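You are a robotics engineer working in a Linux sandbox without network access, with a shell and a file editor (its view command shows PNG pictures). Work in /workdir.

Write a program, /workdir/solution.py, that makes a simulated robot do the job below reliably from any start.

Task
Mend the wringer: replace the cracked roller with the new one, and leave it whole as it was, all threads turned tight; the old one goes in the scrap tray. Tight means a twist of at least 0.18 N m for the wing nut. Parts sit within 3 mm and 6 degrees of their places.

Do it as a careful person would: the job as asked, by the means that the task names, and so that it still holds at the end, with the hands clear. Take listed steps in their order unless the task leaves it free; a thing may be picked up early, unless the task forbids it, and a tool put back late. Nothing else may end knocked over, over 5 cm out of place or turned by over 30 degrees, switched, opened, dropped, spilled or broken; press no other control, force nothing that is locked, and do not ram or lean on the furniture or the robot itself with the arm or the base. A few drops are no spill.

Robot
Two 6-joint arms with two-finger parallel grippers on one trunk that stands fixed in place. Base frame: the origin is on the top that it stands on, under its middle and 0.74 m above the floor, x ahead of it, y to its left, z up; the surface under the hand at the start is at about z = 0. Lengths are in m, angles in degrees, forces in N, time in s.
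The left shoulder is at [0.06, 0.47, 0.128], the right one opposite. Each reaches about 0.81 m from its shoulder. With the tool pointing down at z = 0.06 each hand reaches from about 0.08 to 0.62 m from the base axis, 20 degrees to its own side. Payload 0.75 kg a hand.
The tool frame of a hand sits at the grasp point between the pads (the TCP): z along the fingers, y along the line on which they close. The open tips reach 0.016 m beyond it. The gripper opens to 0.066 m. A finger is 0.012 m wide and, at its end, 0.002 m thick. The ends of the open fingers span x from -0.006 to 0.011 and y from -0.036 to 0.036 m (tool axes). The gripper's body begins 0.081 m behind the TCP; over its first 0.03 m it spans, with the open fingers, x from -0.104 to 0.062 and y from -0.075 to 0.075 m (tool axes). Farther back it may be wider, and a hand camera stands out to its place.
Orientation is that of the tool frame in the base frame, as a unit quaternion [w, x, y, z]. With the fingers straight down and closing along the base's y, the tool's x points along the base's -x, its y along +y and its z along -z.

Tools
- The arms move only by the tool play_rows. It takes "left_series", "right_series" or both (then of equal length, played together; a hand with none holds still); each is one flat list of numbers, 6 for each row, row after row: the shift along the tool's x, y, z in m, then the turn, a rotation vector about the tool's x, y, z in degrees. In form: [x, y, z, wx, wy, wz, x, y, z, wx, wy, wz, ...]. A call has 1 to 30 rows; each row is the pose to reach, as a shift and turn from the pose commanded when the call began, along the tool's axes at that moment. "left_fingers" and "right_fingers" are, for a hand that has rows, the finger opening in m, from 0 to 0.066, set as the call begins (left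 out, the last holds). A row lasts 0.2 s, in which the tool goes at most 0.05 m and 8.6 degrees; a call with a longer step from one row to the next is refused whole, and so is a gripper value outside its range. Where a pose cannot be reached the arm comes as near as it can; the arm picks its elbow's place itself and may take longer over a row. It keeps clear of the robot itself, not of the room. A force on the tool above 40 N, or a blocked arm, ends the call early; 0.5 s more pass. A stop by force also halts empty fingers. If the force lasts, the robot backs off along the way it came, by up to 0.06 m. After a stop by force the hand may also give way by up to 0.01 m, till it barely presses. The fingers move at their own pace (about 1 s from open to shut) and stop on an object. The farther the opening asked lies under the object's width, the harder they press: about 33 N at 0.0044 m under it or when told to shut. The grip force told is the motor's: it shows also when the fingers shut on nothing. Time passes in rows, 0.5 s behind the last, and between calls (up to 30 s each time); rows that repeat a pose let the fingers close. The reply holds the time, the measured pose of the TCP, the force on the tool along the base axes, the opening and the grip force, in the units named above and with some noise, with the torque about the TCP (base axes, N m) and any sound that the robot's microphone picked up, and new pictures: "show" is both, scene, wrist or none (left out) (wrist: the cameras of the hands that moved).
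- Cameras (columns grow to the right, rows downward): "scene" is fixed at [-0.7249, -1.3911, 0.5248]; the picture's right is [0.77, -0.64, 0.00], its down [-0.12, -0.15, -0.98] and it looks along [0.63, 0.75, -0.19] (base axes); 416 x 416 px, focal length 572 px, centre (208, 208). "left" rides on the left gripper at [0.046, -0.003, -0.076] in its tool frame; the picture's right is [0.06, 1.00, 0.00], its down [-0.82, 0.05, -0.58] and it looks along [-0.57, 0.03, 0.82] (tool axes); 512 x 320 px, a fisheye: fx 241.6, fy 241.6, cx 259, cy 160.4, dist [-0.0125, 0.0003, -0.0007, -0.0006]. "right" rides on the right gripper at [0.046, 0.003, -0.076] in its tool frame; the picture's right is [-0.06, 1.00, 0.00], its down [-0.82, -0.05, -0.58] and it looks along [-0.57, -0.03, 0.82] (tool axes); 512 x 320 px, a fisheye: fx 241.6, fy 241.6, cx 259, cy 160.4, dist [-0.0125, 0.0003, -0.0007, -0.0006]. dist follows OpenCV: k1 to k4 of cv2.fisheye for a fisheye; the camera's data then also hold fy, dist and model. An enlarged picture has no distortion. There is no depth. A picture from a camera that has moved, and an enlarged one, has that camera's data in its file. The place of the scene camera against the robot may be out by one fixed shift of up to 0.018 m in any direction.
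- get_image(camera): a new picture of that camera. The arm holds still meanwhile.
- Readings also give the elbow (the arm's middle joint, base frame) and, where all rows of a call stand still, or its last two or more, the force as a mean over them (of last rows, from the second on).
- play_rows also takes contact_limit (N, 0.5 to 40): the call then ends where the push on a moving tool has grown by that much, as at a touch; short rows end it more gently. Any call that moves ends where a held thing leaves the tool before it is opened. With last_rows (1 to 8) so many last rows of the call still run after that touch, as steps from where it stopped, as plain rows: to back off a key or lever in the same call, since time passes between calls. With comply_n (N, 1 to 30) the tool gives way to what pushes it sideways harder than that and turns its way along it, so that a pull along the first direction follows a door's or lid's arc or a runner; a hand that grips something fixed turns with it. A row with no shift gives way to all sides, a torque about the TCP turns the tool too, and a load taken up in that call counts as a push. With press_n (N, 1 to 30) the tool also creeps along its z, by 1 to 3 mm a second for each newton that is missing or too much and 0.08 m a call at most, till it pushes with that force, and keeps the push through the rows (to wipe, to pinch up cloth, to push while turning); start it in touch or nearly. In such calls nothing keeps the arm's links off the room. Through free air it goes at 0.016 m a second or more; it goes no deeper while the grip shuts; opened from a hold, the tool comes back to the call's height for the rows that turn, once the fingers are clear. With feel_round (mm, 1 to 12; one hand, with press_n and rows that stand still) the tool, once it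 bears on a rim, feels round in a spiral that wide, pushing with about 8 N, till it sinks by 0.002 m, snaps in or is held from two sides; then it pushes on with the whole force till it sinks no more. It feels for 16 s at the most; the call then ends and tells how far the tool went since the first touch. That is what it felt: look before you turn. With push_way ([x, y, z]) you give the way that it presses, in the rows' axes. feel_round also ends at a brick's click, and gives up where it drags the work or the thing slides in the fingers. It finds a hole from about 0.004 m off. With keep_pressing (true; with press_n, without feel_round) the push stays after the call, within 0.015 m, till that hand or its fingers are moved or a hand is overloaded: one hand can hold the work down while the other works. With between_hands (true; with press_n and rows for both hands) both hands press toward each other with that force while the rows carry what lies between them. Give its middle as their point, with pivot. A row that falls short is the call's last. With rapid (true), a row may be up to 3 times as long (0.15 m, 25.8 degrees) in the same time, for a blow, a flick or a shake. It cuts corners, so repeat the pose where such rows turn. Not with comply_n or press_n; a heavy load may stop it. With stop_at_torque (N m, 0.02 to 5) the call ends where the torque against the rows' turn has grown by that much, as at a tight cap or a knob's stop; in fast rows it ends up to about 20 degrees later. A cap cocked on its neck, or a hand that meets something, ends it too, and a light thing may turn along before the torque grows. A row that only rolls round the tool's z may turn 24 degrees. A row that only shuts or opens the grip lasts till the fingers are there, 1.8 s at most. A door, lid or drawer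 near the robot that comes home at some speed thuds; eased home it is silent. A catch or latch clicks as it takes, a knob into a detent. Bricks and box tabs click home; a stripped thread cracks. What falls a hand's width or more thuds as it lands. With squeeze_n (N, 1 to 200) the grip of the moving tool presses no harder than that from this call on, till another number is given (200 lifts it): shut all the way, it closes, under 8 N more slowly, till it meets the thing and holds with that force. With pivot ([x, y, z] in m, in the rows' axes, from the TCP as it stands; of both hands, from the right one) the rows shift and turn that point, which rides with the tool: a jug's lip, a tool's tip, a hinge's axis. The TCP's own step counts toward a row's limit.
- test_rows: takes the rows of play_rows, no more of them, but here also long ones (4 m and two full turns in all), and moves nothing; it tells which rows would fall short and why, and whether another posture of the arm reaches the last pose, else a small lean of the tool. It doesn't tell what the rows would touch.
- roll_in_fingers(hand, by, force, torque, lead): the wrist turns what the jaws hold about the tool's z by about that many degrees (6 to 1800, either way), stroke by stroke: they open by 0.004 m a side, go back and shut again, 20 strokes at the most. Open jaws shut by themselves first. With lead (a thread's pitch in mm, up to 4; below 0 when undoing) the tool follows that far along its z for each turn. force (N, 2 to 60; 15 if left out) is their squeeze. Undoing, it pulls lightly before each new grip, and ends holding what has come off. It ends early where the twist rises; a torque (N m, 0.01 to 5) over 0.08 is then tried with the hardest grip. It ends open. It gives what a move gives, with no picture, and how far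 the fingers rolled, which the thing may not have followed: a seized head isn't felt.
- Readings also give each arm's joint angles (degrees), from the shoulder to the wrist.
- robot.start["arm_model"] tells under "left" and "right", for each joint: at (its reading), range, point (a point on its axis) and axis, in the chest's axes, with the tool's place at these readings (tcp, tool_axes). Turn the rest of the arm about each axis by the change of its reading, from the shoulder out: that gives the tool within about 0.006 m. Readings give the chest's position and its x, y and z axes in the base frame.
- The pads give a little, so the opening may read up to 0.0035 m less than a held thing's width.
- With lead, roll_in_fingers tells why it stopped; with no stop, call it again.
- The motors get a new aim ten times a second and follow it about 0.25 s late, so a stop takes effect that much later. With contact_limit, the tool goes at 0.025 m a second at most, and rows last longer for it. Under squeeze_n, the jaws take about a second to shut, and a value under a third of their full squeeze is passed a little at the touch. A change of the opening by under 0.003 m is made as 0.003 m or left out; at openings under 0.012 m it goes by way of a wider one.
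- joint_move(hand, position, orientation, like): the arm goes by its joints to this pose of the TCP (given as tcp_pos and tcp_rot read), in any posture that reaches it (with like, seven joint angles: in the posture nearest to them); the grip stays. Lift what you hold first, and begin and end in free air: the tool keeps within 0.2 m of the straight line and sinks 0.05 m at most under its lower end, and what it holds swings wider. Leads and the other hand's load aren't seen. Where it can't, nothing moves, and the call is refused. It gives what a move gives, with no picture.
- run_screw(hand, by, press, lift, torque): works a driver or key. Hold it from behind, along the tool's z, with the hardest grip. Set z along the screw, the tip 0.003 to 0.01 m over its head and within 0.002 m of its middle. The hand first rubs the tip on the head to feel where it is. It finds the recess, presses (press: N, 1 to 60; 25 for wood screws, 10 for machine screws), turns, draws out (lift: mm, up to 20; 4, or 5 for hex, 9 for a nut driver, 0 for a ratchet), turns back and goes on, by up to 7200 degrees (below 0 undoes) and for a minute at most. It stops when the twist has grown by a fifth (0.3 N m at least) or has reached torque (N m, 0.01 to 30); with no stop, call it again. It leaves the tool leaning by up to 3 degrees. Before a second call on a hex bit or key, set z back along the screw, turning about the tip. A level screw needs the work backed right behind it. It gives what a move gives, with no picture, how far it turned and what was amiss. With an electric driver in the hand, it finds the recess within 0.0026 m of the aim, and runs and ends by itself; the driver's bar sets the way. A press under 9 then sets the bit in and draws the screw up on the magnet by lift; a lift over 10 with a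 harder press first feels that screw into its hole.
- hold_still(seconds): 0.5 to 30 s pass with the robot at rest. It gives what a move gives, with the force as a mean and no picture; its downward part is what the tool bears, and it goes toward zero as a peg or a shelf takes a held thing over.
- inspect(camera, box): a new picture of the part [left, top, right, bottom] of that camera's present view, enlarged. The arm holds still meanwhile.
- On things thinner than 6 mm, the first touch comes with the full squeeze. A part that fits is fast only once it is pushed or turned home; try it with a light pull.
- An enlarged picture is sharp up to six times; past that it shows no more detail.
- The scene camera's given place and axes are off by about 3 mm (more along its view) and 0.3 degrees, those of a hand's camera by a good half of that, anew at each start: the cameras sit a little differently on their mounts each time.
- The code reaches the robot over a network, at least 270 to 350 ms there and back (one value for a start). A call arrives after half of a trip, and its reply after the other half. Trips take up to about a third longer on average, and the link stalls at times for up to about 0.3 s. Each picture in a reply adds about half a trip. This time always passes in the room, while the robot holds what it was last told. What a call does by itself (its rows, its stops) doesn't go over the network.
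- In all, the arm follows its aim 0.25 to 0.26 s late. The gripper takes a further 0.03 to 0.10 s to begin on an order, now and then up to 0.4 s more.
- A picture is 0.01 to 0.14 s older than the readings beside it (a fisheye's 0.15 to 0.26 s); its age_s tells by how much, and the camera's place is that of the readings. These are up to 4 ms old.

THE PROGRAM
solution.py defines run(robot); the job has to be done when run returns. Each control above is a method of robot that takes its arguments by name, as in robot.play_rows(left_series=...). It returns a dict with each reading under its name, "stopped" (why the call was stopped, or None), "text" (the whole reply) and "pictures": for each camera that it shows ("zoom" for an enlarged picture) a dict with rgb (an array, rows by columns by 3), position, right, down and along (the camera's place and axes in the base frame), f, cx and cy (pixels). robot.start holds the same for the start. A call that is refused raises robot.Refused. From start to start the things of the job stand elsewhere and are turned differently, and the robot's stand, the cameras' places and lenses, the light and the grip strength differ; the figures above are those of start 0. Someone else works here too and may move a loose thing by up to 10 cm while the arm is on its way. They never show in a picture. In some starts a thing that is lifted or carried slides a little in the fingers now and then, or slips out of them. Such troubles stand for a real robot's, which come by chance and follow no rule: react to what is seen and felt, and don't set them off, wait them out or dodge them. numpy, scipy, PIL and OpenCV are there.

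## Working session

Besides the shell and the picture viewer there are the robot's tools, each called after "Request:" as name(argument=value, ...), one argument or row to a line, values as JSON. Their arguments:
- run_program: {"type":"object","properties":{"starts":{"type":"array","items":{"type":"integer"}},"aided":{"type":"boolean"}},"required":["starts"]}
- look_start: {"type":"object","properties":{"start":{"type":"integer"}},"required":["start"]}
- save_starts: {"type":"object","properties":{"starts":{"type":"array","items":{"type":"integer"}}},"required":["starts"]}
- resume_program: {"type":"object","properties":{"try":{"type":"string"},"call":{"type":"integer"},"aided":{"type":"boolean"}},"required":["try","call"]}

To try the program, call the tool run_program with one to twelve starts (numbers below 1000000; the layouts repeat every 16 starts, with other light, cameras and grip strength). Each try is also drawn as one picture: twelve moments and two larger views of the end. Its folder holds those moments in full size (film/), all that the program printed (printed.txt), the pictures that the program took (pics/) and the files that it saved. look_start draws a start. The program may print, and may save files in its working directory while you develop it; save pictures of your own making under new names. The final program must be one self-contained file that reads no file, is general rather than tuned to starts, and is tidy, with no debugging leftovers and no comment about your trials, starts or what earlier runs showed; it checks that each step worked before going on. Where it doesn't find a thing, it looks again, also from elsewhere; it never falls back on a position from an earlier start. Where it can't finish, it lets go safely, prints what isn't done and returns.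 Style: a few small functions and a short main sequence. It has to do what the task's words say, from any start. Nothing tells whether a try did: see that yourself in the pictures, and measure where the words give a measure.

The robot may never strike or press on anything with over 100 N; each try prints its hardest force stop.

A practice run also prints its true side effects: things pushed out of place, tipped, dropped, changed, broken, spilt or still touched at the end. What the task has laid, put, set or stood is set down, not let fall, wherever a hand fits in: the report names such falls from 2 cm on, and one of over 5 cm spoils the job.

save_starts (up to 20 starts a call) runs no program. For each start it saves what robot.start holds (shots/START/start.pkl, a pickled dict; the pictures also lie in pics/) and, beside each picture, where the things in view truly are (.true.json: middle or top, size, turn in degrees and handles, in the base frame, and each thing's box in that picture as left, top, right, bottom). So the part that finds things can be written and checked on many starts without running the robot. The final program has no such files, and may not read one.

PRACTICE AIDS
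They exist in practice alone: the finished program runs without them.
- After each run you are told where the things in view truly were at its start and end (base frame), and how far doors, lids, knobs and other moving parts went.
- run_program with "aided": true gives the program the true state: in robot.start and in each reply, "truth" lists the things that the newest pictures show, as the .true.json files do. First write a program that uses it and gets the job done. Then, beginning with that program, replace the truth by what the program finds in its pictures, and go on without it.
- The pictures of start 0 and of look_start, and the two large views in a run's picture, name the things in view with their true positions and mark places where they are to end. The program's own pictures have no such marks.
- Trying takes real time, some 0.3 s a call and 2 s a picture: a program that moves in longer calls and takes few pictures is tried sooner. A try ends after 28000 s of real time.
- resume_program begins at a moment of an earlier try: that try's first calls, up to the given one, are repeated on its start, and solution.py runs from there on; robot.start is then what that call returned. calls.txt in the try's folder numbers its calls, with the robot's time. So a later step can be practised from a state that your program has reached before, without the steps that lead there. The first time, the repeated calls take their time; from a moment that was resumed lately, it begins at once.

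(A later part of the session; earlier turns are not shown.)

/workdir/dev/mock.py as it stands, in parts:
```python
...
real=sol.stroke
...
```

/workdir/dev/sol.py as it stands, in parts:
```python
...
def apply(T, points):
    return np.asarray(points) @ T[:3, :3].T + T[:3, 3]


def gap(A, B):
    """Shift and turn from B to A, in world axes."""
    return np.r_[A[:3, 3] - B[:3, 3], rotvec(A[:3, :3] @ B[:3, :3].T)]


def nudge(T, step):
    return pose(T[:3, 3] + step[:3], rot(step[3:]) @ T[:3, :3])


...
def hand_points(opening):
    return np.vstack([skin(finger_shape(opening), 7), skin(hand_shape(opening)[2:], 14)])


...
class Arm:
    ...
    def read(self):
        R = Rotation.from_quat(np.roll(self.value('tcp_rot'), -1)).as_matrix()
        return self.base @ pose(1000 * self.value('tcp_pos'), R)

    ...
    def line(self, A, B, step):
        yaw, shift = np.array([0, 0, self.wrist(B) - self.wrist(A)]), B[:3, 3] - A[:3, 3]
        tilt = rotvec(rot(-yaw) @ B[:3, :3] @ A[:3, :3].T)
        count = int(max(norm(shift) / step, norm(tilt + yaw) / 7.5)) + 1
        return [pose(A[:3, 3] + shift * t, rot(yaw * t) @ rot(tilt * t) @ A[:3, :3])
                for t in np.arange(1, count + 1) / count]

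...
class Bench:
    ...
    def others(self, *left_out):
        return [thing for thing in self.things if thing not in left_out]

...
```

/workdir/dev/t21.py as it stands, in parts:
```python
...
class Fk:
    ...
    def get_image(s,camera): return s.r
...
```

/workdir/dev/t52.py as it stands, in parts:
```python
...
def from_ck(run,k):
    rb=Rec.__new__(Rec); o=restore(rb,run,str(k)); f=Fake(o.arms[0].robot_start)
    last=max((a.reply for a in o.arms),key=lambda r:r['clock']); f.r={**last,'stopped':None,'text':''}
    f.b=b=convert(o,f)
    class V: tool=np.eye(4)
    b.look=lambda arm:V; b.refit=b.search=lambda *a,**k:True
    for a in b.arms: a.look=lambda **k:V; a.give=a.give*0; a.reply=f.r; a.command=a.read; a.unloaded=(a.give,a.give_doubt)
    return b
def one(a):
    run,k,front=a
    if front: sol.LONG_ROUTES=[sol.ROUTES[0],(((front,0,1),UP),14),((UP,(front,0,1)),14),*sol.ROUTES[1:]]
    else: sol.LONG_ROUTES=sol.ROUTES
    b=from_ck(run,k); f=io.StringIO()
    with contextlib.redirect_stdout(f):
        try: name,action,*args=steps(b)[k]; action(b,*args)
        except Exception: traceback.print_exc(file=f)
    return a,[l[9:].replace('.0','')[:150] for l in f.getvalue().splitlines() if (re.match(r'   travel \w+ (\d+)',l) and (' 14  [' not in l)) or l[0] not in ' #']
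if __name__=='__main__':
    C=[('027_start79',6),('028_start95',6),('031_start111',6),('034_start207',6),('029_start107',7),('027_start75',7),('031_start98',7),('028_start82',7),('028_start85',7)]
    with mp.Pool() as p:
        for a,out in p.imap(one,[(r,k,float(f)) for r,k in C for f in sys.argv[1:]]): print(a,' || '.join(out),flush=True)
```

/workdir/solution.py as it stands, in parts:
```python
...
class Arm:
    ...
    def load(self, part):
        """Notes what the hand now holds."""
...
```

```bash
cd /workdir && python3 - <<'E'
s=open('dev/t52.py').read()
s=s.replace("""    b=from_ck(run,k); f=io.StringIO()
""","""    b=from_ck(run,k); f=io.StringIO()
    for arm in b.arms:
        def move(*goals,arm=arm,real=arm.move,**kw):
            if arm.part and not arm.part.small and kw.get('step')==20:
                P=np.vstack([hand_points(round(arm.opening)),apply(arm.hold,arm.part.points)]); out=[]
                for A,B in zip((arm.tool,*goals),goals):
                    m=99
                    for T0,T1 in zip([A,*arm.line(A,B,8)],arm.line(A,B,8)):
                        for t in (.33,.66,1):
                            Q=apply(nudge(T0,gap(T1,T0)*t),P)
                            for th in b.others(arm.part):
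                                L=apply(inv(th.T),Q)
                                for so in th.solids:
                                    N=L[(np.abs(L-so.middle)<so.extent+30).all(1)]
                                    if len(N): m=min(m,(N@so.planes[:,:3].T+so.planes[:,3]).max(1).min())
                    out.append(round(m))
                print('clear',out)
            return real(*goals,**kw)
        arm.move=move
""")
s=s.replace("[l[9:].replace","[l.replace('   travel','').replace")
s=s.replace("for r,k in C for f","for r,k in C if glob.glob(f'/workdir/runs/{r}/ck_{k}.pkl') for f")
open('dev/t52.py','w').write(s)
E
export OMP_NUM_THREADS=1 OPENBLAS_NUM_THREADS=1; timeout 560 python3 dev/t52.py 0 -2 -3 2>&1 | tail -40
```

```text
('027_start79', 6, 0.0)  right 9  [[-1, -23, 165], [-120, -150, 225], [26, -331, 225]] || clear [5, 7, 15, 29]
('027_start79', 6, -2.0)  right 14 ((-2, 0, 1), (0, 0, 1)) [[-62, -23, 180], [26, -331, 285]] || clear [3, 18, 29]
('027_start79', 6, -3.0)  right 14 ((-3, 0, 1), (0, 0, 1)) [[-93, -23, 180], [26, -331, 270]] || clear [3, 15, 29]
('031_start111', 6, 0.0)  right 9  [[-1, -23, 165], [-120, -150, 225], [28, -331, 225]] || clear [5, 7, 14, 29]
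('031_start111', 6, -2.0)  right 14 ((-2, 0, 1), (0, 0, 1)) [[-62, -23, 180], [28, -331, 285]] || clear [3, 18, 29]
('031_start111', 6, -3.0)  right 14 ((-3, 0, 1), (0, 0, 1)) [[-93, -23, 180], [28, -331, 270]] || clear [3, 15, 29]
('034_start207', 6, 0.0)  right 9  [[-1, -23, 165], [-120, -150, 225], [26, -331, 225]] || clear [5, 8, 15, 29]
('034_start207', 6, -2.0)  right 14 ((-2, 0, 1), (0, 0, 1)) [[-62, -23, 180], [26, -331, 285]] || clear [3, 18, 29]
('034_start207', 6, -3.0)  right 14 ((-3, 0, 1), (0, 0, 1)) [[-93, -23, 180], [26, -331, 270]] || clear [3, 15, 29]
('029_start107', 7, 0.0)  left 5  [[-84, 312, 165], [-120, 150, 165], [-1, 1, 165]] || clear [3, 48, 5, 4]
('029_start107', 7, -2.0)  left 14 ((0, 0, 1), (-2, 0, 1)) [[-84, 312, 210], [-122, 1, 210]] || clear [3, 18, 3]
('029_start107', 7, -3.0)  left 14 ((0, 0, 1), (-3, 0, 1)) [[-84, 312, 165], [-120, 300, 165], [-47, 1, 165]] || clear [3, 30, 10, 3]
('027_start75', 7, 0.0)  left 5  [[-85, 312, 165], [-120, 150, 165], [-1, 1, 165]] || clear [2, 50, 5, 4]
('027_start75', 7, -2.0)  left 14 ((0, 0, 1), (-2, 0, 1)) [[-85, 312, 210], [-122, 1, 210]] || clear [2, 19, 4]
('027_start75', 7, -3.0)  left 14 ((0, 0, 1), (-3, 0, 1)) [[-85, 312, 165], [-120, 300, 165], [-47, 1, 165]] || clear [2, 30, 10, 4]
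('031_start98', 7, 0.0)  left 9  [[-24, 226, 195], [-120, 0, 195], [-1, -1, 165]] || clear [11, 13, 7, 4]
('031_start98', 7, -2.0)  left 14 ((0, 0, 1), (-2, 0, 1)) [[-24, 226, 210], [-122, -1, 210]] || clear [11, 22, 3]
('031_start98', 7, -3.0)  left 14 ((0, 0, 1), (-3, 0, 1)) [[-24, 226, 195], [-137, -1, 195]] || clear [11, 16, 3]
```

```bash
cd /workdir && cp dev/final.py dev/old/final37.py && cp dev/final.py solution.py && diff dev/old/final33.py solution.py; grep -c "DEV" solution.py; python3 -c "import solution; print('ok')"
```

```text
1027,1028c1027,1028
< # The directions in which the hand may rise from the two ends of a way.
< UP = (0, 0, 1)
---
> # The directions in which the hand may rise from the two ends of a way, and the margins to keep on it.
> UP, FRONT = (0, 0, 1), (-2, 0, 1)
1030a1031,1033
> ROUTES = list(product(SLANTS, (14, 9, 5, 1)))
> # A long part rather leaves or enters the wringer by the front than swings close by a stud.
> LONG_ROUTES = [ROUTES[0], ((FRONT, UP), 14), ((UP, FRONT), 14), *ROUTES[1:]]
1071c1074
<     for slants, margin in product(SLANTS, (14, 9, 5, 1)):
---
>     for slants, margin in LONG_ROUTES if arm.part and not arm.part.small else ROUTES:
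0
ok
```

Request:
run_program(
  starts=[3023,3039,3019,3035,3010,3013,3020,3016,3017,3018,3021,3022],
  aided=false,
)

```text
start 3023: the program ran to its end; ended at 1773 s after 862 calls; force stops 0; side effects: none; picture: runs/037_start3023/film.png
truly, at the start (base frame, m): new roller middle [0.137, 0.283, 0.031], turned 33.0 degrees; pressure bar middle [0.26, 0.09, 0.165], turned -90.0 degrees; wing nut middle [0.26, 0.25, 0.184], turned -90.0 degrees; wing nut middle [0.26, -0.07, 0.184], turned -90.0 degrees; cracked roller middle [0.26, 0.09, 0.102], turned -90.0 degrees; scrap top [0.31, -0.24, 0.004], turned -90.0 degrees; roller cradle middle [0.199, 0.312, 0.021], turned 2.0 degrees; scrap tray middle [0.31, -0.24, 0.015], turned -90.0 degrees; wringer leaflet middle [0.482, 0.083, 0.133], turned -91.0 degrees; wringer handwheel middle [0.26, 0.06, 0.057], turned to 0.0 degrees (shut 0.0, open 360.0)
truly, at the end (base frame, m): new roller middle [0.259, 0.09, 0.102], turned -90.0 degrees; pressure bar middle [0.261, 0.089, 0.165], turned -90.0 degrees; sprung bearing middle [0.26, -0.042, 0.13], turned -90.0 degrees; wing nut middle [0.26, 0.25, 0.184], turned 36.0 degrees; wing nut middle [0.26, -0.07, 0.184], turned 135.0 degrees; cracked roller middle [0.312, -0.236, 0.027], turned 180.0 degrees; scrap top [0.32, -0.239, 0.004], turned -90.0 degrees; roller cradle middle [0.199, 0.312, 0.021], turned 2.0 degrees; scrap tray middle [0.32, -0.239, 0.015], turned -90.0 degrees; wringer handwheel middle [0.26, 0.06, 0.057], turned to 0.0 degrees (shut 0.0, open 360.0); wringer leaflet middle [0.482, 0.083, 0.133], turned -91.0 degrees
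truly, parts that move: wringer handwheel turns from 0 (shut) to 360 (open) degrees: 0 at the start, 0 to 0 on the way, 0 at the end
done: finding the things
done: taking off the left wing nut
done: taking off the right wing nut
done: taking out the pressure bar
done: taking out the left bearing
done: taking out the right bearing
done: scrapping the cracked roller
done: putting in the new roller
done: putting in the left bearing
done: putting in the right bearing
done: putting in the pressure bar
done: screwing on the left wing nut
done: screwing on the right wing nut
done: tightening the left wing nut
done: tightening the right wing nut
done: checking the work

start 3039: the program ran to its end; ended at 1808 s after 892 calls; force stops 0; side effects: none; picture: runs/037_start3039/film.png
truly, at the start (base frame, m): new roller middle [0.137, 0.283, 0.031], turned 33.0 degrees; pressure bar middle [0.26, 0.09, 0.165], turned -90.0 degrees; sprung bearing middle [0.26, 0.222, 0.13], turned -90.0 degrees; sprung bearing middle [0.26, -0.042, 0.13], turned -90.0 degrees; wing nut middle [0.26, 0.25, 0.184], turned -90.0 degrees; wing nut middle [0.26, -0.07, 0.184], turned -90.0 degrees; cracked roller middle [0.26, 0.09, 0.102], turned -90.0 degrees; scrap top [0.31, -0.24, 0.004], turned -90.0 degrees; roller cradle middle [0.199, 0.312, 0.021], turned 2.0 degrees; scrap tray middle [0.31, -0.24, 0.015], turned -90.0 degrees; wringer leaflet middle [0.482, 0.083, 0.133], turned -91.0 degrees; wringer handwheel middle [0.26, 0.06, 0.057], turned to 0.0 degrees (shut 0.0, open 360.0)
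truly, at the end (base frame, m): new roller middle [0.259, 0.09, 0.102], turned -90.0 degrees; pressure bar middle [0.26, 0.089, 0.165], turned 90.0 degrees; sprung bearing middle [0.26, 0.221, 0.13], turned -92.0 degrees; sprung bearing middle [0.26, -0.042, 0.13], turned -89.0 degrees; wing nut middle [0.26, 0.25, 0.184], turned 36.0 degrees; wing nut middle [0.26, -0.07, 0.184], turned 148.0 degrees; cracked roller middle [0.311, -0.242, 0.027], turned 0.0 degrees; scrap top [0.31, -0.24, 0.004], turned -90.0 degrees; roller cradle middle [0.199, 0.312, 0.021], turned 2.0 degrees; scrap tray middle [0.31, -0.24, 0.015], turned -90.0 degrees; wringer handwheel middle [0.26, 0.06, 0.057], turned to 0.0 degrees (shut 0.0, open 360.0); wringer leaflet middle [0.482, 0.083, 0.133], turned -91.0 degrees
truly, parts that move: wringer handwheel turns from 0 (shut) to 360 (open) degrees: 0 at the start, 0 to 0 on the way, 0 at the end
done: finding the things
done: taking off the left wing nut
done: taking off the right wing nut
done: taking out the pressure bar
done: taking out the left bearing
done: taking out the right bearing
done: scrapping the cracked roller
done: putting in the new roller
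done: putting in the left bearing
done: putting in the right bearing
the pressure bar has slipped out of the fingers
done: putting in the pressure bar
done: screwing on the left wing nut
done: screwing on the right wing nut
done: tightening the left wing nut
done: tightening the right wing nut
done: checking the work

start 3019: the program ran to its end; ended at 2064 s after 1000 calls; force stops 1, the hardest at 52 N; side effects: none; picture: runs/037_start3019/film.png
truly, at the start (base frame, m): new roller middle [0.226, 0.201, 0.031], turned -33.0 degrees; pressure bar middle [0.31, -0.11, 0.165], turned -90.0 degrees; sprung bearing middle [0.31, 0.021, 0.13], turned -90.0 degrees; sprung bearing middle [0.31, -0.242, 0.13], turned -90.0 degrees; wing nut middle [0.31, 0.05, 0.184], turned -90.0 degrees; wing nut middle [0.31, -0.27, 0.184], turned -90.0 degrees; cracked roller middle [0.31, -0.11, 0.102], turned -90.0 degrees; scrap top [0.36, -0.44, 0.004], turned -90.0 degrees; wringer handwheel middle [0.31, -0.14, 0.057], turned to 0.0 degrees (shut 0.0, open 360.0); wringer leaflet middle [0.492, -0.12, 0.133], turned -91.0 degrees; roller cradle middle [0.28, 0.219, 0.021], turned 11.0 degrees
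truly, at the end (base frame, m): new roller middle [0.31, -0.111, 0.102], turned 90.0 degrees; pressure bar middle [0.31, -0.109, 0.165], turned -90.0 degrees; sprung bearing middle [0.31, 0.021, 0.13], turned -90.0 degrees; sprung bearing middle [0.31, -0.242, 0.13], turned -89.0 degrees; wing nut middle [0.31, 0.05, 0.184], turned -155.0 degrees; wing nut middle [0.31, -0.27, 0.184], turned 123.0 degrees; cracked roller middle [0.361, -0.437, 0.027], turned 180.0 degrees; scrap top [0.361, -0.44, 0.004], turned -90.0 degrees; scrap tray middle [0.361, -0.44, 0.015], turned -90.0 degrees; roller cradle middle [0.28, 0.22, 0.021], turned 11.0 degrees; wringer handwheel middle [0.31, -0.14, 0.057], turned to 0.0 degrees (shut 0.0, open 360.0); wringer leaflet middle [0.492, -0.12, 0.133], turned -91.0 degrees
truly, parts that move: wringer handwheel turns from 0 (shut) to 360 (open) degrees: 0 at the start, 0 to 0 on the way, 0 at the end
done: finding the things
done: taking off the left wing nut
done: taking off the right wing nut
done: taking out the pressure bar
done: taking out the left bearing
done: taking out the right bearing
the cracked roller has slipped out of the fingers
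done: scrapping the cracked roller
the new roller cannot be made out in the hand
the new roller cannot be made out in the hand
the new roller cannot be made out in the hand
the new roller cannot be made out in the hand
done: putting in the new roller
done: putting in the left bearing
the right bearing did not go home
done: putting in the right bearing
done: putting in the pressure bar
done: screwing on the left wing nut
done: screwing on the right wing nut
done: tightening the left wing nut
done: tightening the right wing nut
done: checking the work

start 3035: the program ran to its end; ended at 1716 s after 848 calls; force stops 0; side effects: none; picture: runs/037_start3035/film.png
truly, at the start (base frame, m): new roller middle [0.226, 0.201, 0.031], turned -33.0 degrees; pressure bar middle [0.31, -0.11, 0.165], turned -90.0 degrees; sprung bearing middle [0.31, 0.021, 0.13], turned -90.0 degrees; sprung bearing middle [0.31, -0.242, 0.13], turned -90.0 degrees; wing nut middle [0.31, 0.05, 0.184], turned -90.0 degrees; wing nut middle [0.31, -0.27, 0.184], turned -90.0 degrees; cracked roller middle [0.31, -0.11, 0.102], turned -90.0 degrees; scrap top [0.36, -0.44, 0.004], turned -90.0 degrees; wringer handwheel middle [0.31, -0.14, 0.057], turned to 0.0 degrees (shut 0.0, open 360.0); wringer leaflet middle [0.492, -0.12, 0.133], turned -91.0 degrees; scrap tray middle [0.36, -0.44, 0.015], turned -90.0 degrees; roller cradle middle [0.28, 0.219, 0.021], turned 11.0 degrees
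truly, at the end (base frame, m): new roller middle [0.31, -0.11, 0.102], turned -90.0 degrees; pressure bar middle [0.309, -0.109, 0.165], turned -90.0 degrees; sprung bearing middle [0.31, 0.022, 0.13], turned -90.0 degrees; sprung bearing middle [0.31, -0.241, 0.13], turned -90.0 degrees; wing nut middle [0.31, 0.05, 0.184], turned 26.0 degrees; wing nut middle [0.31, -0.27, 0.184], turned 121.0 degrees; cracked roller middle [0.362, -0.438, 0.027], turned 180.0 degrees; scrap top [0.36, -0.44, 0.004], turned -90.0 degrees; scrap tray middle [0.36, -0.44, 0.015], turned -90.0 degrees; roller cradle middle [0.28, 0.219, 0.021], turned 11.0 degrees; wringer handwheel middle [0.31, -0.14, 0.057], turned to 0.0 degrees (shut 0.0, open 360.0); wringer leaflet middle [0.492, -0.12, 0.133], turned -91.0 degrees
truly, parts that move: wringer handwheel turns from 0 (shut) to 360 (open) degrees: 0 at the start, 0 to 0 on the way, 0 at the end
done: finding the things
done: taking off the left wing nut
done: taking off the right wing nut
done: taking out the pressure bar
done: taking out the left bearing
done: taking out the right bearing
done: scrapping the cracked roller
done: putting in the new roller
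done: putting in the left bearing
done: putting in the right bearing
done: putting in the pressure bar
done: screwing on the left wing nut
the right wing nut did not go home
done: screwing on the right wing nut
done: tightening the left wing nut
done: tightening the right wing nut
done: checking the work

start 3010: the program ran to its end; ended at 1758 s after 853 calls; force stops 0; side effects: none; picture: runs/037_start3010/film.png
truly, at the start (base frame, m): new roller middle [0.285, 0.117, 0.028], turned -135.0 degrees; pressure bar middle [0.31, -0.11, 0.165], turned -90.0 degrees; sprung bearing middle [0.31, 0.021, 0.13], turned -90.0 degrees; sprung bearing middle [0.31, -0.242, 0.13], turned -90.0 degrees; wing nut middle [0.31, 0.05, 0.184], turned -90.0 degrees; wing nut middle [0.31, -0.27, 0.184], turned -90.0 degrees; cracked roller middle [0.31, -0.11, 0.102], turned -90.0 degrees; scrap top [0.36, -0.44, 0.004], turned -90.0 degrees; wringer handwheel middle [0.31, -0.14, 0.057], turned to 0.0 degrees (shut 0.0, open 360.0); wringer leaflet middle [0.535, -0.097, 0.133], turned -84.0 degrees; roller cradle middle [0.317, 0.201, 0.021], turned 6.0 degrees; scrap tray middle [0.36, -0.44, 0.015], turned -90.0 degrees
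truly, at the end (base frame, m): new roller middle [0.31, -0.11, 0.102], turned -90.0 degrees; pressure bar middle [0.31, -0.111, 0.165], turned -90.0 degrees; sprung bearing middle [0.31, 0.021, 0.13], turned -90.0 degrees; sprung bearing middle [0.31, -0.242, 0.13], turned -90.0 degrees; wing nut middle [0.31, 0.05, 0.184], turned 25.0 degrees; wing nut middle [0.31, -0.27, 0.184], turned -57.0 degrees; cracked roller middle [0.364, -0.439, 0.027], turned -180.0 degrees; scrap top [0.361, -0.44, 0.004], turned -90.0 degrees; scrap tray middle [0.361, -0.44, 0.015], turned -90.0 degrees; roller cradle middle [0.317, 0.201, 0.021], turned 6.0 degrees; wringer handwheel middle [0.31, -0.14, 0.057], turned to 0.0 degrees (shut 0.0, open 360.0); wringer leaflet middle [0.535, -0.097, 0.133], turned -84.0 degrees
truly, parts that move: wringer handwheel turns from 0 (shut) to 360 (open) degrees: 0 at the start, 0 to 0 on the way, 0 at the end
done: finding the things
done: taking off the left wing nut
done: taking off the right wing nut
done: taking out the pressure bar
done: taking out the left bearing
done: taking out the right bearing
done: scrapping the cracked roller
done: putting in the new roller
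done: putting in the left bearing
done: putting in the right bearing
done: putting in the pressure bar
done: screwing on the left wing nut
the right wing nut did not go home
done: screwing on the right wing nut
done: tightening the left wing nut
done: tightening the right wing nut
done: checking the work

start 3013: the program ran to its end; ended at 1837 s after 876 calls; force stops 0; side effects: none; picture: runs/037_start3013/film.png
truly, at the start (base frame, m): new roller middle [0.396, 0.15, 0.028], turned -86.0 degrees; pressure bar middle [0.31, -0.06, 0.165], turned -90.0 degrees; sprung bearing middle [0.31, 0.071, 0.13], turned -90.0 degrees; sprung bearing middle [0.31, -0.192, 0.13], turned -90.0 degrees; wing nut middle [0.31, 0.1, 0.184], turned -90.0 degrees; wing nut middle [0.31, -0.22, 0.184], turned -90.0 degrees; cracked roller middle [0.31, -0.06, 0.102], turned -90.0 degrees; scrap top [0.36, -0.39, 0.004], turned -90.0 degrees; wringer handwheel middle [0.31, -0.09, 0.057], turned to 0.0 degrees (shut 0.0, open 360.0); wringer leaflet middle [0.53, -0.088, 0.133], turned -85.0 degrees; roller cradle middle [0.35, 0.24, 0.021], turned 0.0 degrees; scrap tray middle [0.36, -0.39, 0.015], turned -90.0 degrees
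truly, at the end (base frame, m): new roller middle [0.31, -0.06, 0.102], turned -90.0 degrees; pressure bar middle [0.31, -0.059, 0.165], turned -90.0 degrees; sprung bearing middle [0.31, 0.072, 0.13], turned -91.0 degrees; sprung bearing middle [0.309, -0.191, 0.13], turned -90.0 degrees; wing nut middle [0.31, 0.1, 0.184], turned -150.0 degrees; wing nut middle [0.31, -0.22, 0.184], turned 128.0 degrees; cracked roller middle [0.361, -0.389, 0.027], turned -180.0 degrees; scrap top [0.361, -0.389, 0.004], turned -90.0 degrees; scrap tray middle [0.361, -0.389, 0.015], turned -90.0 degrees; roller cradle middle [0.35, 0.24, 0.021], turned 0.0 degrees; wringer handwheel middle [0.31, -0.09, 0.057], turned to 0.0 degrees (shut 0.0, open 360.0); wringer leaflet middle [0.53, -0.088, 0.133], turned -85.0 degrees
truly, parts that move: wringer handwheel turns from 0 (shut) to 360 (open) degrees: 0 at the start, 0 to 0 on the way, 0 at the end
done: finding the things
done: taking off the left wing nut
done: taking off the right wing nut
done: taking out the pressure bar
done: taking out the left bearing
done: taking out the right bearing
done: scrapping the cracked roller
done: putting in the new roller
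done: putting in the left bearing
done: putting in the right bearing
done: putting in the pressure bar
done: screwing on the left wing nut
the right wing nut is not where it was
done: screwing on the right wing nut
done: tightening the left wing nut
done: tightening the right wing nut
done: checking the work

start 3020: the program ran to its end; ended at 1919 s after 948 calls; force stops 0; side effects: none; picture: runs/037_start3020/film.png
truly, at the start (base frame, m): new roller middle [0.204, 0.224, 0.031], turned -15.0 degrees; pressure bar middle [0.31, -0.06, 0.165], turned -90.0 degrees; sprung bearing middle [0.31, 0.071, 0.13], turned -90.0 degrees; sprung bearing middle [0.31, -0.192, 0.13], turned -90.0 degrees; wing nut middle [0.31, 0.1, 0.184], turned -90.0 degrees; wing nut middle [0.31, -0.22, 0.184], turned -90.0 degrees; cracked roller middle [0.31, -0.06, 0.102], turned -90.0 degrees; scrap top [0.36, -0.39, 0.004], turned -90.0 degrees; wringer handwheel middle [0.31, -0.09, 0.057], turned to 0.0 degrees (shut 0.0, open 360.0); wringer leaflet middle [0.512, -0.072, 0.133], turned -83.0 degrees; roller cradle middle [0.259, 0.221, 0.021], turned 10.0 degrees
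truly, at the end (base frame, m): new roller middle [0.311, -0.059, 0.102], turned -90.0 degrees; pressure bar middle [0.31, -0.059, 0.165], turned -90.0 degrees; sprung bearing middle [0.31, 0.072, 0.13], turned -91.0 degrees; sprung bearing middle [0.309, -0.192, 0.13], turned -90.0 degrees; wing nut middle [0.31, 0.1, 0.184], turned -151.0 degrees; wing nut middle [0.31, -0.22, 0.184], turned 128.0 degrees; cracked roller middle [0.362, -0.389, 0.027], turned -180.0 degrees; scrap top [0.361, -0.39, 0.004], turned -90.0 degrees; scrap tray middle [0.361, -0.39, 0.015], turned -90.0 degrees; roller cradle middle [0.258, 0.221, 0.021], turned 10.0 degrees; wringer handwheel middle [0.31, -0.09, 0.057], turned to 0.0 degrees (shut 0.0, open 360.0); wringer leaflet middle [0.512, -0.072, 0.133], turned -83.0 degrees
truly, parts that move: wringer handwheel turns from 0 (shut) to 360 (open) degrees: 0 at the start, 0 to 0 on the way, 0 at the end
done: finding the things
done: taking off the left wing nut
done: taking off the right wing nut
done: taking out the pressure bar
done: taking out the left bearing
done: taking out the right bearing
done: scrapping the cracked roller
done: putting in the new roller
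done: putting in the left bearing
the right bearing did not go home
the right bearing did not go home
the right bearing did not go home
the right bearing did not go home
done: putting in the right bearing
done: putting in the pressure bar
the left wing nut did not go home
done: screwing on the left wing nut
done: screwing on the right wing nut
done: tightening the left wing nut
done: tightening the right wing nut
done: checking the work

start 3016: the program ran to its end; ended at 1900 s after 940 calls; force stops 0; side effects: none; picture: runs/037_start3016/film.png
truly, at the start (base frame, m): new roller middle [0.224, 0.183, 0.031], turned -129.0 degrees; pressure bar middle [0.31, -0.06, 0.165], turned -90.0 degrees; sprung bearing middle [0.31, 0.071, 0.13], turned -90.0 degrees; sprung bearing middle [0.31, -0.192, 0.13], turned -90.0 degrees; wing nut middle [0.31, 0.1, 0.184], turned -90.0 degrees; wing nut middle [0.31, -0.22, 0.184], turned -90.0 degrees; cracked roller middle [0.31, -0.06, 0.102], turned -90.0 degrees; scrap top [0.36, -0.39, 0.004], turned -90.0 degrees; wringer handwheel middle [0.31, -0.09, 0.057], turned to 0.0 degrees (shut 0.0, open 360.0); roller cradle middle [0.263, 0.212, 0.021], turned -5.0 degrees; wringer leaflet middle [0.576, -0.046, 0.133], turned -96.0 degrees; scrap tray middle [0.36, -0.39, 0.015], turned -90.0 degrees
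truly, at the end (base frame, m): new roller middle [0.31, -0.058, 0.102], turned 90.0 degrees; pressure bar middle [0.311, -0.061, 0.165], turned -90.0 degrees; sprung bearing middle [0.31, 0.071, 0.13], turned -90.0 degrees; sprung bearing middle [0.31, -0.192, 0.13], turned -90.0 degrees; wing nut middle [0.31, 0.1, 0.184], turned -153.0 degrees; wing nut middle [0.31, -0.22, 0.184], turned -52.0 degrees; cracked roller middle [0.363, -0.388, 0.027], turned 0.0 degrees; scrap top [0.36, -0.389, 0.004], turned -90.0 degrees; scrap tray middle [0.36, -0.389, 0.015], turned -90.0 degrees; roller cradle middle [0.262, 0.213, 0.021], turned -5.0 degrees; wringer handwheel middle [0.31, -0.09, 0.057], turned to 0.0 degrees (shut 0.0, open 360.0)
truly, parts that move: wringer handwheel turns from 0 (shut) to 360 (open) degrees: 0 at the start, 0 to 0 on the way, 0 at the end
done: finding the things
done: taking off the left wing nut
done: taking off the right wing nut
done: taking out the pressure bar
done: taking out the left bearing
done: taking out the right bearing
done: scrapping the cracked roller
the new roller cannot be made out in the hand
the new roller cannot be made out in the hand
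the new roller cannot be made out in the hand
the new roller did not go home
done: putting in the new roller
done: putting in the left bearing
done: putting in the right bearing
done: putting in the pressure bar
done: screwing on the left wing nut
done: screwing on the right wing nut
done: tightening the left wing nut
done: tightening the right wing nut
done: checking the work

start 3017: the program ran to its end; ended at 2018 s after 952 calls; force stops 0; side effects: none; picture: runs/037_start3017/film.png
truly, at the start (base frame, m): new roller middle [0.232, 0.054, 0.023], turned 86.0 degrees; pressure bar middle [0.31, -0.06, 0.165], turned -90.0 degrees; sprung bearing middle [0.31, 0.071, 0.13], turned -90.0 degrees; sprung bearing middle [0.31, -0.192, 0.13], turned -90.0 degrees; wing nut middle [0.31, 0.1, 0.184], turned -90.0 degrees; wing nut middle [0.31, -0.22, 0.184], turned -90.0 degrees; cracked roller middle [0.31, -0.06, 0.102], turned -90.0 degrees; scrap top [0.36, -0.39, 0.004], turned -90.0 degrees; wringer handwheel middle [0.31, -0.09, 0.057], turned to 0.0 degrees (shut 0.0, open 360.0); wringer leaflet middle [0.509, -0.089, 0.133], turned -92.0 degrees; roller cradle middle [0.35, 0.24, 0.021], turned 0.0 degrees; scrap tray middle [0.36, -0.39, 0.015], turned -90.0 degrees
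truly, at the end (base frame, m): new roller middle [0.311, -0.061, 0.102], turned 90.0 degrees; pressure bar middle [0.311, -0.059, 0.165], turned -90.0 degrees; sprung bearing middle [0.309, 0.072, 0.13], turned -89.0 degrees; sprung bearing middle [0.309, -0.192, 0.13], turned -91.0 degrees; wing nut middle [0.31, 0.1, 0.184], turned -168.0 degrees; wing nut middle [0.31, -0.22, 0.184], turned -65.0 degrees; cracked roller middle [0.362, -0.388, 0.027], turned -180.0 degrees; scrap top [0.361, -0.389, 0.004], turned -90.0 degrees; scrap tray middle [0.361, -0.389, 0.015], turned -90.0 degrees; roller cradle middle [0.35, 0.24, 0.021], turned 0.0 degrees; wringer handwheel middle [0.31, -0.09, 0.057], turned to 0.0 degrees (shut 0.0, open 360.0); wringer leaflet middle [0.509, -0.089, 0.133], turned -92.0 degrees
truly, parts that move: wringer handwheel turns from 0 (shut) to 360 (open) degrees: 0 at the start, 0 to 0 on the way, 0 at the end
done: finding the things
done: taking off the left wing nut
done: taking off the right wing nut
done: taking out the pressure bar
done: taking out the left bearing
done: taking out the right bearing
done: scrapping the cracked roller
done: putting in the new roller
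done: putting in the left bearing
done: putting in the right bearing
the pressure bar has slipped out of the fingers
done: putting in the pressure bar
the thread did not take the left wing nut
the left wing nut did not go home
the left wing nut did not go home
done: screwing on the left wing nut
done: screwing on the right wing nut
done: tightening the left wing nut
done: tightening the right wing nut
done: checking the work

start 3018: the program ran to its end; ended at 1909 s after 934 calls; force stops 0; side effects: none; picture: runs/037_start3018/film.png
truly, at the start (base frame, m): new roller middle [0.289, 0.228, 0.029], turned 122.0 degrees; pressure bar middle [0.31, -0.06, 0.165], turned -90.0 degrees; sprung bearing middle [0.31, 0.071, 0.13], turned -90.0 degrees; sprung bearing middle [0.31, -0.192, 0.13], turned -90.0 degrees; wing nut middle [0.31, 0.1, 0.184], turned -90.0 degrees; wing nut middle [0.31, -0.22, 0.184], turned -90.0 degrees; cracked roller middle [0.31, -0.06, 0.102], turned -90.0 degrees; scrap top [0.36, -0.39, 0.004], turned -90.0 degrees; wringer handwheel middle [0.31, -0.09, 0.057], turned to 0.0 degrees (shut 0.0, open 360.0); roller cradle middle [0.321, 0.277, 0.021], turned -2.0 degrees; wringer leaflet middle [0.565, -0.039, 0.133], turned -98.0 degrees; scrap tray middle [0.36, -0.39, 0.015], turned -90.0 degrees
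truly, at the end (base frame, m): new roller middle [0.31, -0.063, 0.102], turned 90.0 degrees; pressure bar middle [0.31, -0.06, 0.165], turned -90.0 degrees; sprung bearing middle [0.31, 0.071, 0.13], turned -89.0 degrees; sprung bearing middle [0.31, -0.191, 0.13], turned -90.0 degrees; wing nut middle [0.31, 0.1, 0.184], turned -148.0 degrees; wing nut middle [0.31, -0.22, 0.184], turned 129.0 degrees; cracked roller middle [0.362, -0.389, 0.027], turned -180.0 degrees; scrap top [0.36, -0.39, 0.004], turned -90.0 degrees; scrap tray middle [0.36, -0.39, 0.015], turned -90.0 degrees; roller cradle middle [0.321, 0.277, 0.021], turned -3.0 degrees; wringer handwheel middle [0.31, -0.09, 0.057], turned to 0.0 degrees (shut 0.0, open 360.0)
truly, parts that move: wringer handwheel turns from 0 (shut) to 360 (open) degrees: 0 at the start, 0 to 0 on the way, 0 at the end
done: finding the things
done: taking off the left wing nut
done: taking off the right wing nut
done: taking out the pressure bar
done: taking out the left bearing
done: taking out the right bearing
done: scrapping the cracked roller
the new roller did not go home
done: putting in the new roller
the left bearing did not go home
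done: putting in the left bearing
done: putting in the right bearing
done: putting in the pressure bar
the left wing nut cannot be made out in the hand
the left wing nut cannot be made out in the hand
the left wing nut cannot be made out in the hand
the left wing nut did not stay where it was put
done: screwing on the left wing nut
done: screwing on the right wing nut
done: tightening the left wing nut
done: tightening the right wing nut
done: checking the work

start 3021: the program ran to its end; ended at 1754 s after 853 calls; force stops 0; side effects: none; picture: runs/037_start3021/film.png
truly, at the start (base frame, m): new roller middle [0.268, 0.16, 0.023], turned 4.0 degrees; pressure bar middle [0.31, -0.06, 0.165], turned -90.0 degrees; sprung bearing middle [0.31, 0.071, 0.13], turned -90.0 degrees; sprung bearing middle [0.31, -0.192, 0.13], turned -90.0 degrees; wing nut middle [0.31, 0.1, 0.184], turned -90.0 degrees; wing nut middle [0.31, -0.22, 0.184], turned -90.0 degrees; cracked roller middle [0.31, -0.06, 0.102], turned -90.0 degrees; scrap top [0.36, -0.39, 0.004], turned -90.0 degrees; wringer handwheel middle [0.31, -0.09, 0.057], turned to 0.0 degrees (shut 0.0, open 360.0); wringer leaflet middle [0.528, -0.101, 0.133], turned -95.0 degrees; roller cradle middle [0.336, 0.234, 0.021], turned -7.0 degrees
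truly, at the end (base frame, m): new roller middle [0.31, -0.058, 0.102], turned -90.0 degrees; pressure bar middle [0.309, -0.059, 0.165], turned -90.0 degrees; sprung bearing middle [0.31, 0.072, 0.13], turned -90.0 degrees; sprung bearing middle [0.31, -0.191, 0.13], turned -90.0 degrees; wing nut middle [0.31, 0.1, 0.184], turned 29.0 degrees; wing nut middle [0.31, -0.22, 0.184], turned 125.0 degrees; cracked roller middle [0.361, -0.387, 0.027], turned -180.0 degrees; scrap top [0.36, -0.389, 0.004], turned -90.0 degrees; scrap tray middle [0.36, -0.389, 0.015], turned -90.0 degrees; roller cradle middle [0.336, 0.234, 0.021], turned -7.0 degrees; wringer handwheel middle [0.31, -0.09, 0.057], turned to 0.0 degrees (shut 0.0, open 360.0); wringer leaflet middle [0.528, -0.101, 0.133], turned -95.0 degrees
truly, parts that move: wringer handwheel turns from 0 (shut) to 360 (open) degrees: 0 at the start, 0 to 0 on the way, 0 at the end
done: finding the things
done: taking off the left wing nut
done: taking off the right wing nut
done: taking out the pressure bar
done: taking out the left bearing
done: taking out the right bearing
done: scrapping the cracked roller
done: putting in the new roller
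done: putting in the left bearing
done: putting in the right bearing
done: putting in the pressure bar
done: screwing on the left wing nut
done: screwing on the right wing nut
done: tightening the left wing nut
done: tightening the right wing nut
done: checking the work

start 3022: the program ran to its end; ended at 793 s after 367 calls; force stops 1, the hardest at 40 N; side effects: wr roller old was dropped, not set down; picture: runs/037_start3022/film.png
truly, at the start (base frame, m): new roller middle [0.2, 0.159, 0.027], turned -141.0 degrees; pressure bar middle [0.31, -0.01, 0.165], turned -90.0 degrees; sprung bearing middle [0.31, 0.121, 0.13], turned -90.0 degrees; sprung bearing middle [0.31, -0.142, 0.13], turned -90.0 degrees; wing nut middle [0.31, 0.15, 0.184], turned -90.0 degrees; wing nut middle [0.31, -0.17, 0.184], turned -90.0 degrees; cracked roller middle [0.31, -0.01, 0.102], turned -90.0 degrees; scrap top [0.36, -0.34, 0.004], turned -90.0 degrees; wringer handwheel middle [0.31, -0.04, 0.057], turned to 0.0 degrees (shut 0.0, open 360.0); roller cradle middle [0.249, 0.254, 0.021], turned 5.0 degrees; scrap tray middle [0.36, -0.34, 0.015], turned -90.0 degrees; wringer leaflet middle [0.565, -0.018, 0.133], turned -103.0 degrees
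truly, at the end (base frame, m): new roller middle [0.2, 0.159, 0.027], turned -141.0 degrees; pressure bar middle [0.389, -0.468, 0.008], turned 0.0 degrees; sprung bearing middle [0.31, 0.348, 0.026], turned -90.0 degrees; sprung bearing middle [0.194, -0.15, 0.026], turned -90.0 degrees; wing nut middle [0.249, 0.351, 0.011], turned 90.0 degrees; wing nut middle [0.151, -0.229, 0.011], turned -89.0 degrees; cracked roller middle [0.364, -0.362, 0.027], turned -176.0 degrees; scrap top [0.365, -0.341, 0.004], turned -90.0 degrees; roller cradle middle [0.249, 0.254, 0.021], turned 5.0 degrees; scrap tray middle [0.365, -0.341, 0.015], turned -90.0 degrees; wringer handwheel middle [0.31, -0.04, 0.057], turned to 0.0 degrees (shut 0.0, open 360.0)
truly, parts that move: wringer handwheel turns from 0 (shut) to 360 (open) degrees: 0 at the start, 0 to 0 on the way, 0 at the end
done: finding the things
done: taking off the left wing nut
done: taking off the right wing nut
done: taking out the pressure bar
done: taking out the left bearing
done: taking out the right bearing
the cracked roller has slipped out of the fingers
the right hand has no clear way; not done: scrapping the cracked roller, putting in the new roller, putting in the left bearing, putting in the right bearing, putting in the pressure bar, screwing on the left wing nut, screwing on the right wing nut, tightening the left wing nut, tightening the right wing nut, checking the work
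```

```bash
cd /workdir && cmp solution.py dev/old/final37.py && echo same; tail -32 runs/037_start3022/calls.txt | tr '\n' ';'; echo; ls runs/037_start3022/pics | grep png | tail -14 | tr '\n' ' '; python3 - <<'E'
import cv2,json,numpy as np,glob
fs=sorted(glob.glob('runs/037_start3022/pics/*.png'),key=lambda f:int(f.split('/')[-1].split('_')[0]))[-8:]
ims=[]
for f in fs:
    im=cv2.resize(cv2.imread(f),(512,320)); j=json.load(open(f[:-3]+'json'))
    cv2.putText(im,f.split('/')[-1]+' '+str(np.round(j['position'],3)),(4,16),0,.45,(0,255,255),1)
    ims.append(im)
cv2.imwrite('dev/m.png',np.vstack([np.hstack(ims[i:i+2]) for i in range(0,8,2)]))
E
```

```text
same
336 694.4 s get_image;337 698.1 s play_rows;338 698.5 s get_image;339 701.3 s play_rows;340 701.7 s get_image;341 705.3 s play_rows;342 705.6 s get_image;343 708.8 s play_rows;344 709.2 s get_image;345 713.2 s play_rows;346 713.5 s get_image;347 716.3 s play_rows;348 716.6 s get_image;349 720.3 s play_rows;350 720.6 s get_image;351 723.9 s play_rows;352 724.2 s get_image;353 735.5 s play_rows;354 741.1 s play_rows;355 741.5 s get_image;356 745.2 s play_rows;357 747.5 s play_rows;358 749.8 s play_rows;359 751.7 s play_rows;360 753.7 s play_rows;361 756.7 s play_rows;362 759.4 s play_rows;363 759.7 s get_image;364 769.8 s play_rows;365 771.7 s hold_still;366 790.1 s play_rows;367 792.5 s play_rows;
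369_zoom.png 378_right.png 380_right.png 382_right.png 384_left.png 386_left.png 388_left.png 390_left.png 393_right.png 395_right.png 397_right.png 399_right.png 402_right.png 411_right.png 
```

View /workdir/dev/m.png

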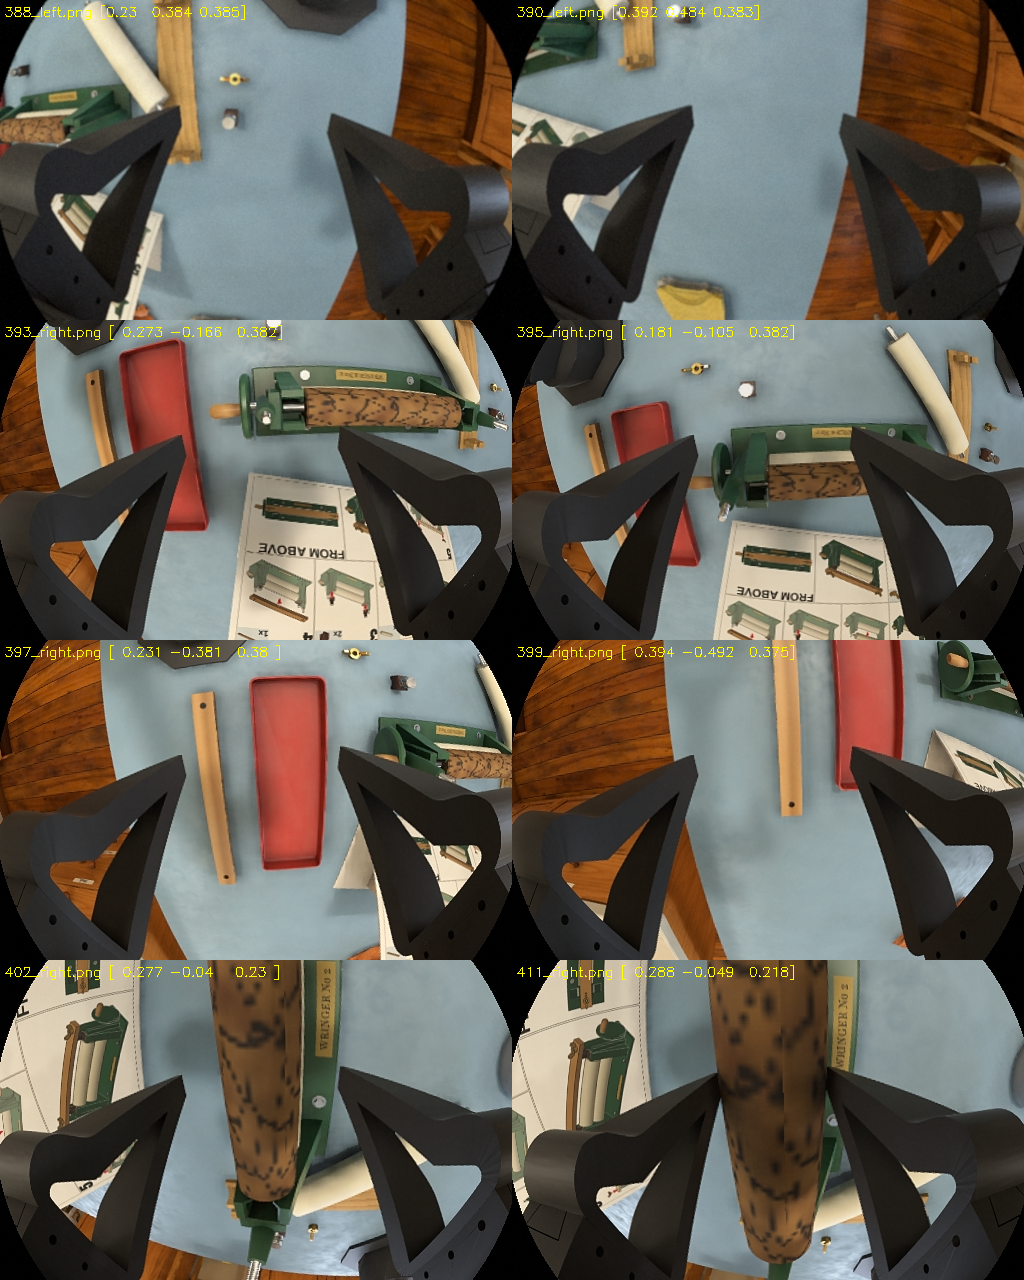

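View /workdir/runs/037_start3022/film.png

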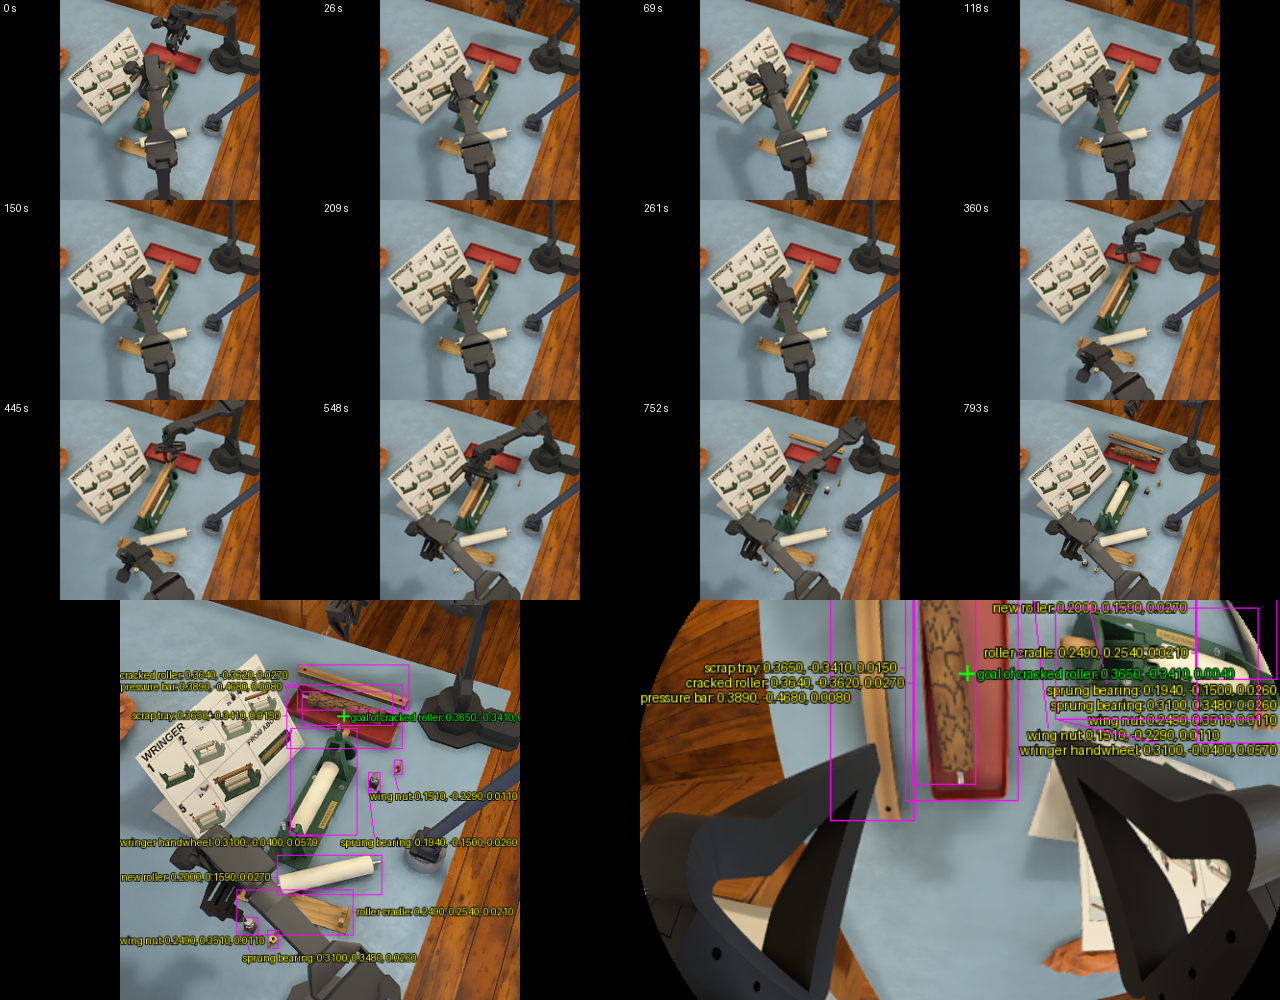

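```bash
cd /workdir && grep -n hold_still runs/037_start3019/calls.txt | head; cat > solution.py <<'E'
def run(robot):
    print(robot.start['text'])
    robot.get_image(camera='scene')
    robot.get_image(camera='right')
E
```

```text
367:367 753.4 s hold_still
```

Request:
resume_program(
  try="037_start3022",
  call=364,
  aided=true,
)

```text
start 3022: the program ran to its end; ended at 771 s after 2 calls; force stops 1, the hardest at 40 N; side effects: wr roller old was dropped, not set down; picture: runs/038_start3022/film.png
truly, at the start (base frame, m): new roller middle [0.2, 0.159, 0.027], turned -141.0 degrees; pressure bar middle [0.31, -0.01, 0.165], turned -90.0 degrees; sprung bearing middle [0.31, 0.121, 0.13], turned -90.0 degrees; sprung bearing middle [0.31, -0.142, 0.13], turned -90.0 degrees; wing nut middle [0.31, 0.15, 0.184], turned -90.0 degrees; wing nut middle [0.31, -0.17, 0.184], turned -90.0 degrees; cracked roller middle [0.31, -0.01, 0.102], turned -90.0 degrees; scrap top [0.36, -0.34, 0.004], turned -90.0 degrees; wringer handwheel middle [0.31, -0.04, 0.057], turned to 0.0 degrees (shut 0.0, open 360.0); roller cradle middle [0.249, 0.254, 0.021], turned 5.0 degrees; scrap tray middle [0.36, -0.34, 0.015], turned -90.0 degrees; wringer leaflet middle [0.565, -0.018, 0.133], turned -103.0 degrees
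truly, at the end (base frame, m): new roller middle [0.2, 0.159, 0.027], turned -141.0 degrees; pressure bar middle [0.389, -0.468, 0.008], turned 0.0 degrees; sprung bearing middle [0.31, 0.348, 0.026], turned -90.0 degrees; sprung bearing middle [0.194, -0.15, 0.026], turned -90.0 degrees; wing nut middle [0.249, 0.351, 0.011], turned 90.0 degrees; wing nut middle [0.151, -0.229, 0.011], turned -89.0 degrees; cracked roller middle [0.364, -0.362, 0.027], turned -176.0 degrees; scrap top [0.365, -0.341, 0.004], turned -90.0 degrees; scrap tray middle [0.365, -0.341, 0.015], turned -90.0 degrees; roller cradle middle [0.249, 0.254, 0.021], turned 5.0 degrees; wringer handwheel middle [0.31, -0.04, 0.057], turned to 0.0 degrees (shut 0.0, open 360.0); wringer leaflet middle [0.565, -0.018, 0.133], turned -103.0 degrees
truly, parts that move: wringer handwheel turns from 0 (shut) to 360 (open) degrees: 0 at the start, 0 to 0 on the way, 0 at the end
clock: 769.8
left_tcp_pos: [0.2596, 0.3858, 0.3]
left_tcp_rot: [-0.103, -0.007, 0.995, 0.014]
left_contact_force: [0.2, 0.4, -0.1]
left_wrist_torque: [-0.01, -0.02, 0.03]
left_grip_width: 0.0655
left_grasp_force: 0.0
left_joint angles: [20.3, -18.0, 0.0, 95.8, 3.0, 113.9, 22.0]
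left_elbow: [0.026, 0.4831, 0.4321]
right_tcp_pos: [0.3572, -0.3401, 0.2989]
right_tcp_rot: [-0.036, -0.015, 0.999, -0.005]
right_contact_force: [-1.9, -1.0, -1.3]
right_wrist_torque: [0.04, -0.06, 0.01]
right_grip_width: 0.0
right_grasp_force: 19.1
right_joint angles: [23.0, -2.5, 0.0, 79.5, 1.1, 107.1, 21.5]
right_elbow: [0.103, -0.452, 0.4299]
right joints allow a turn about the tool's z of: [150.0, -190.0]
chest position: [-0.0001, 0.0001, 0.128]
chest axes: [[1.0, 0.0, 0.0], [0.0, 1.0, 0.0], [0.0, 0.0, 1.0]]
heard: thud
stops so far: 1, the hardest at 40 N
stopped in row 26 (right hand): the held thing left the tool; the commanded pose is now the measured one
```

```bash
cd /workdir && cp solution.py dev/stub_text.py && cp dev/old/final37.py solution.py && echo restored
```

```text
restored
```

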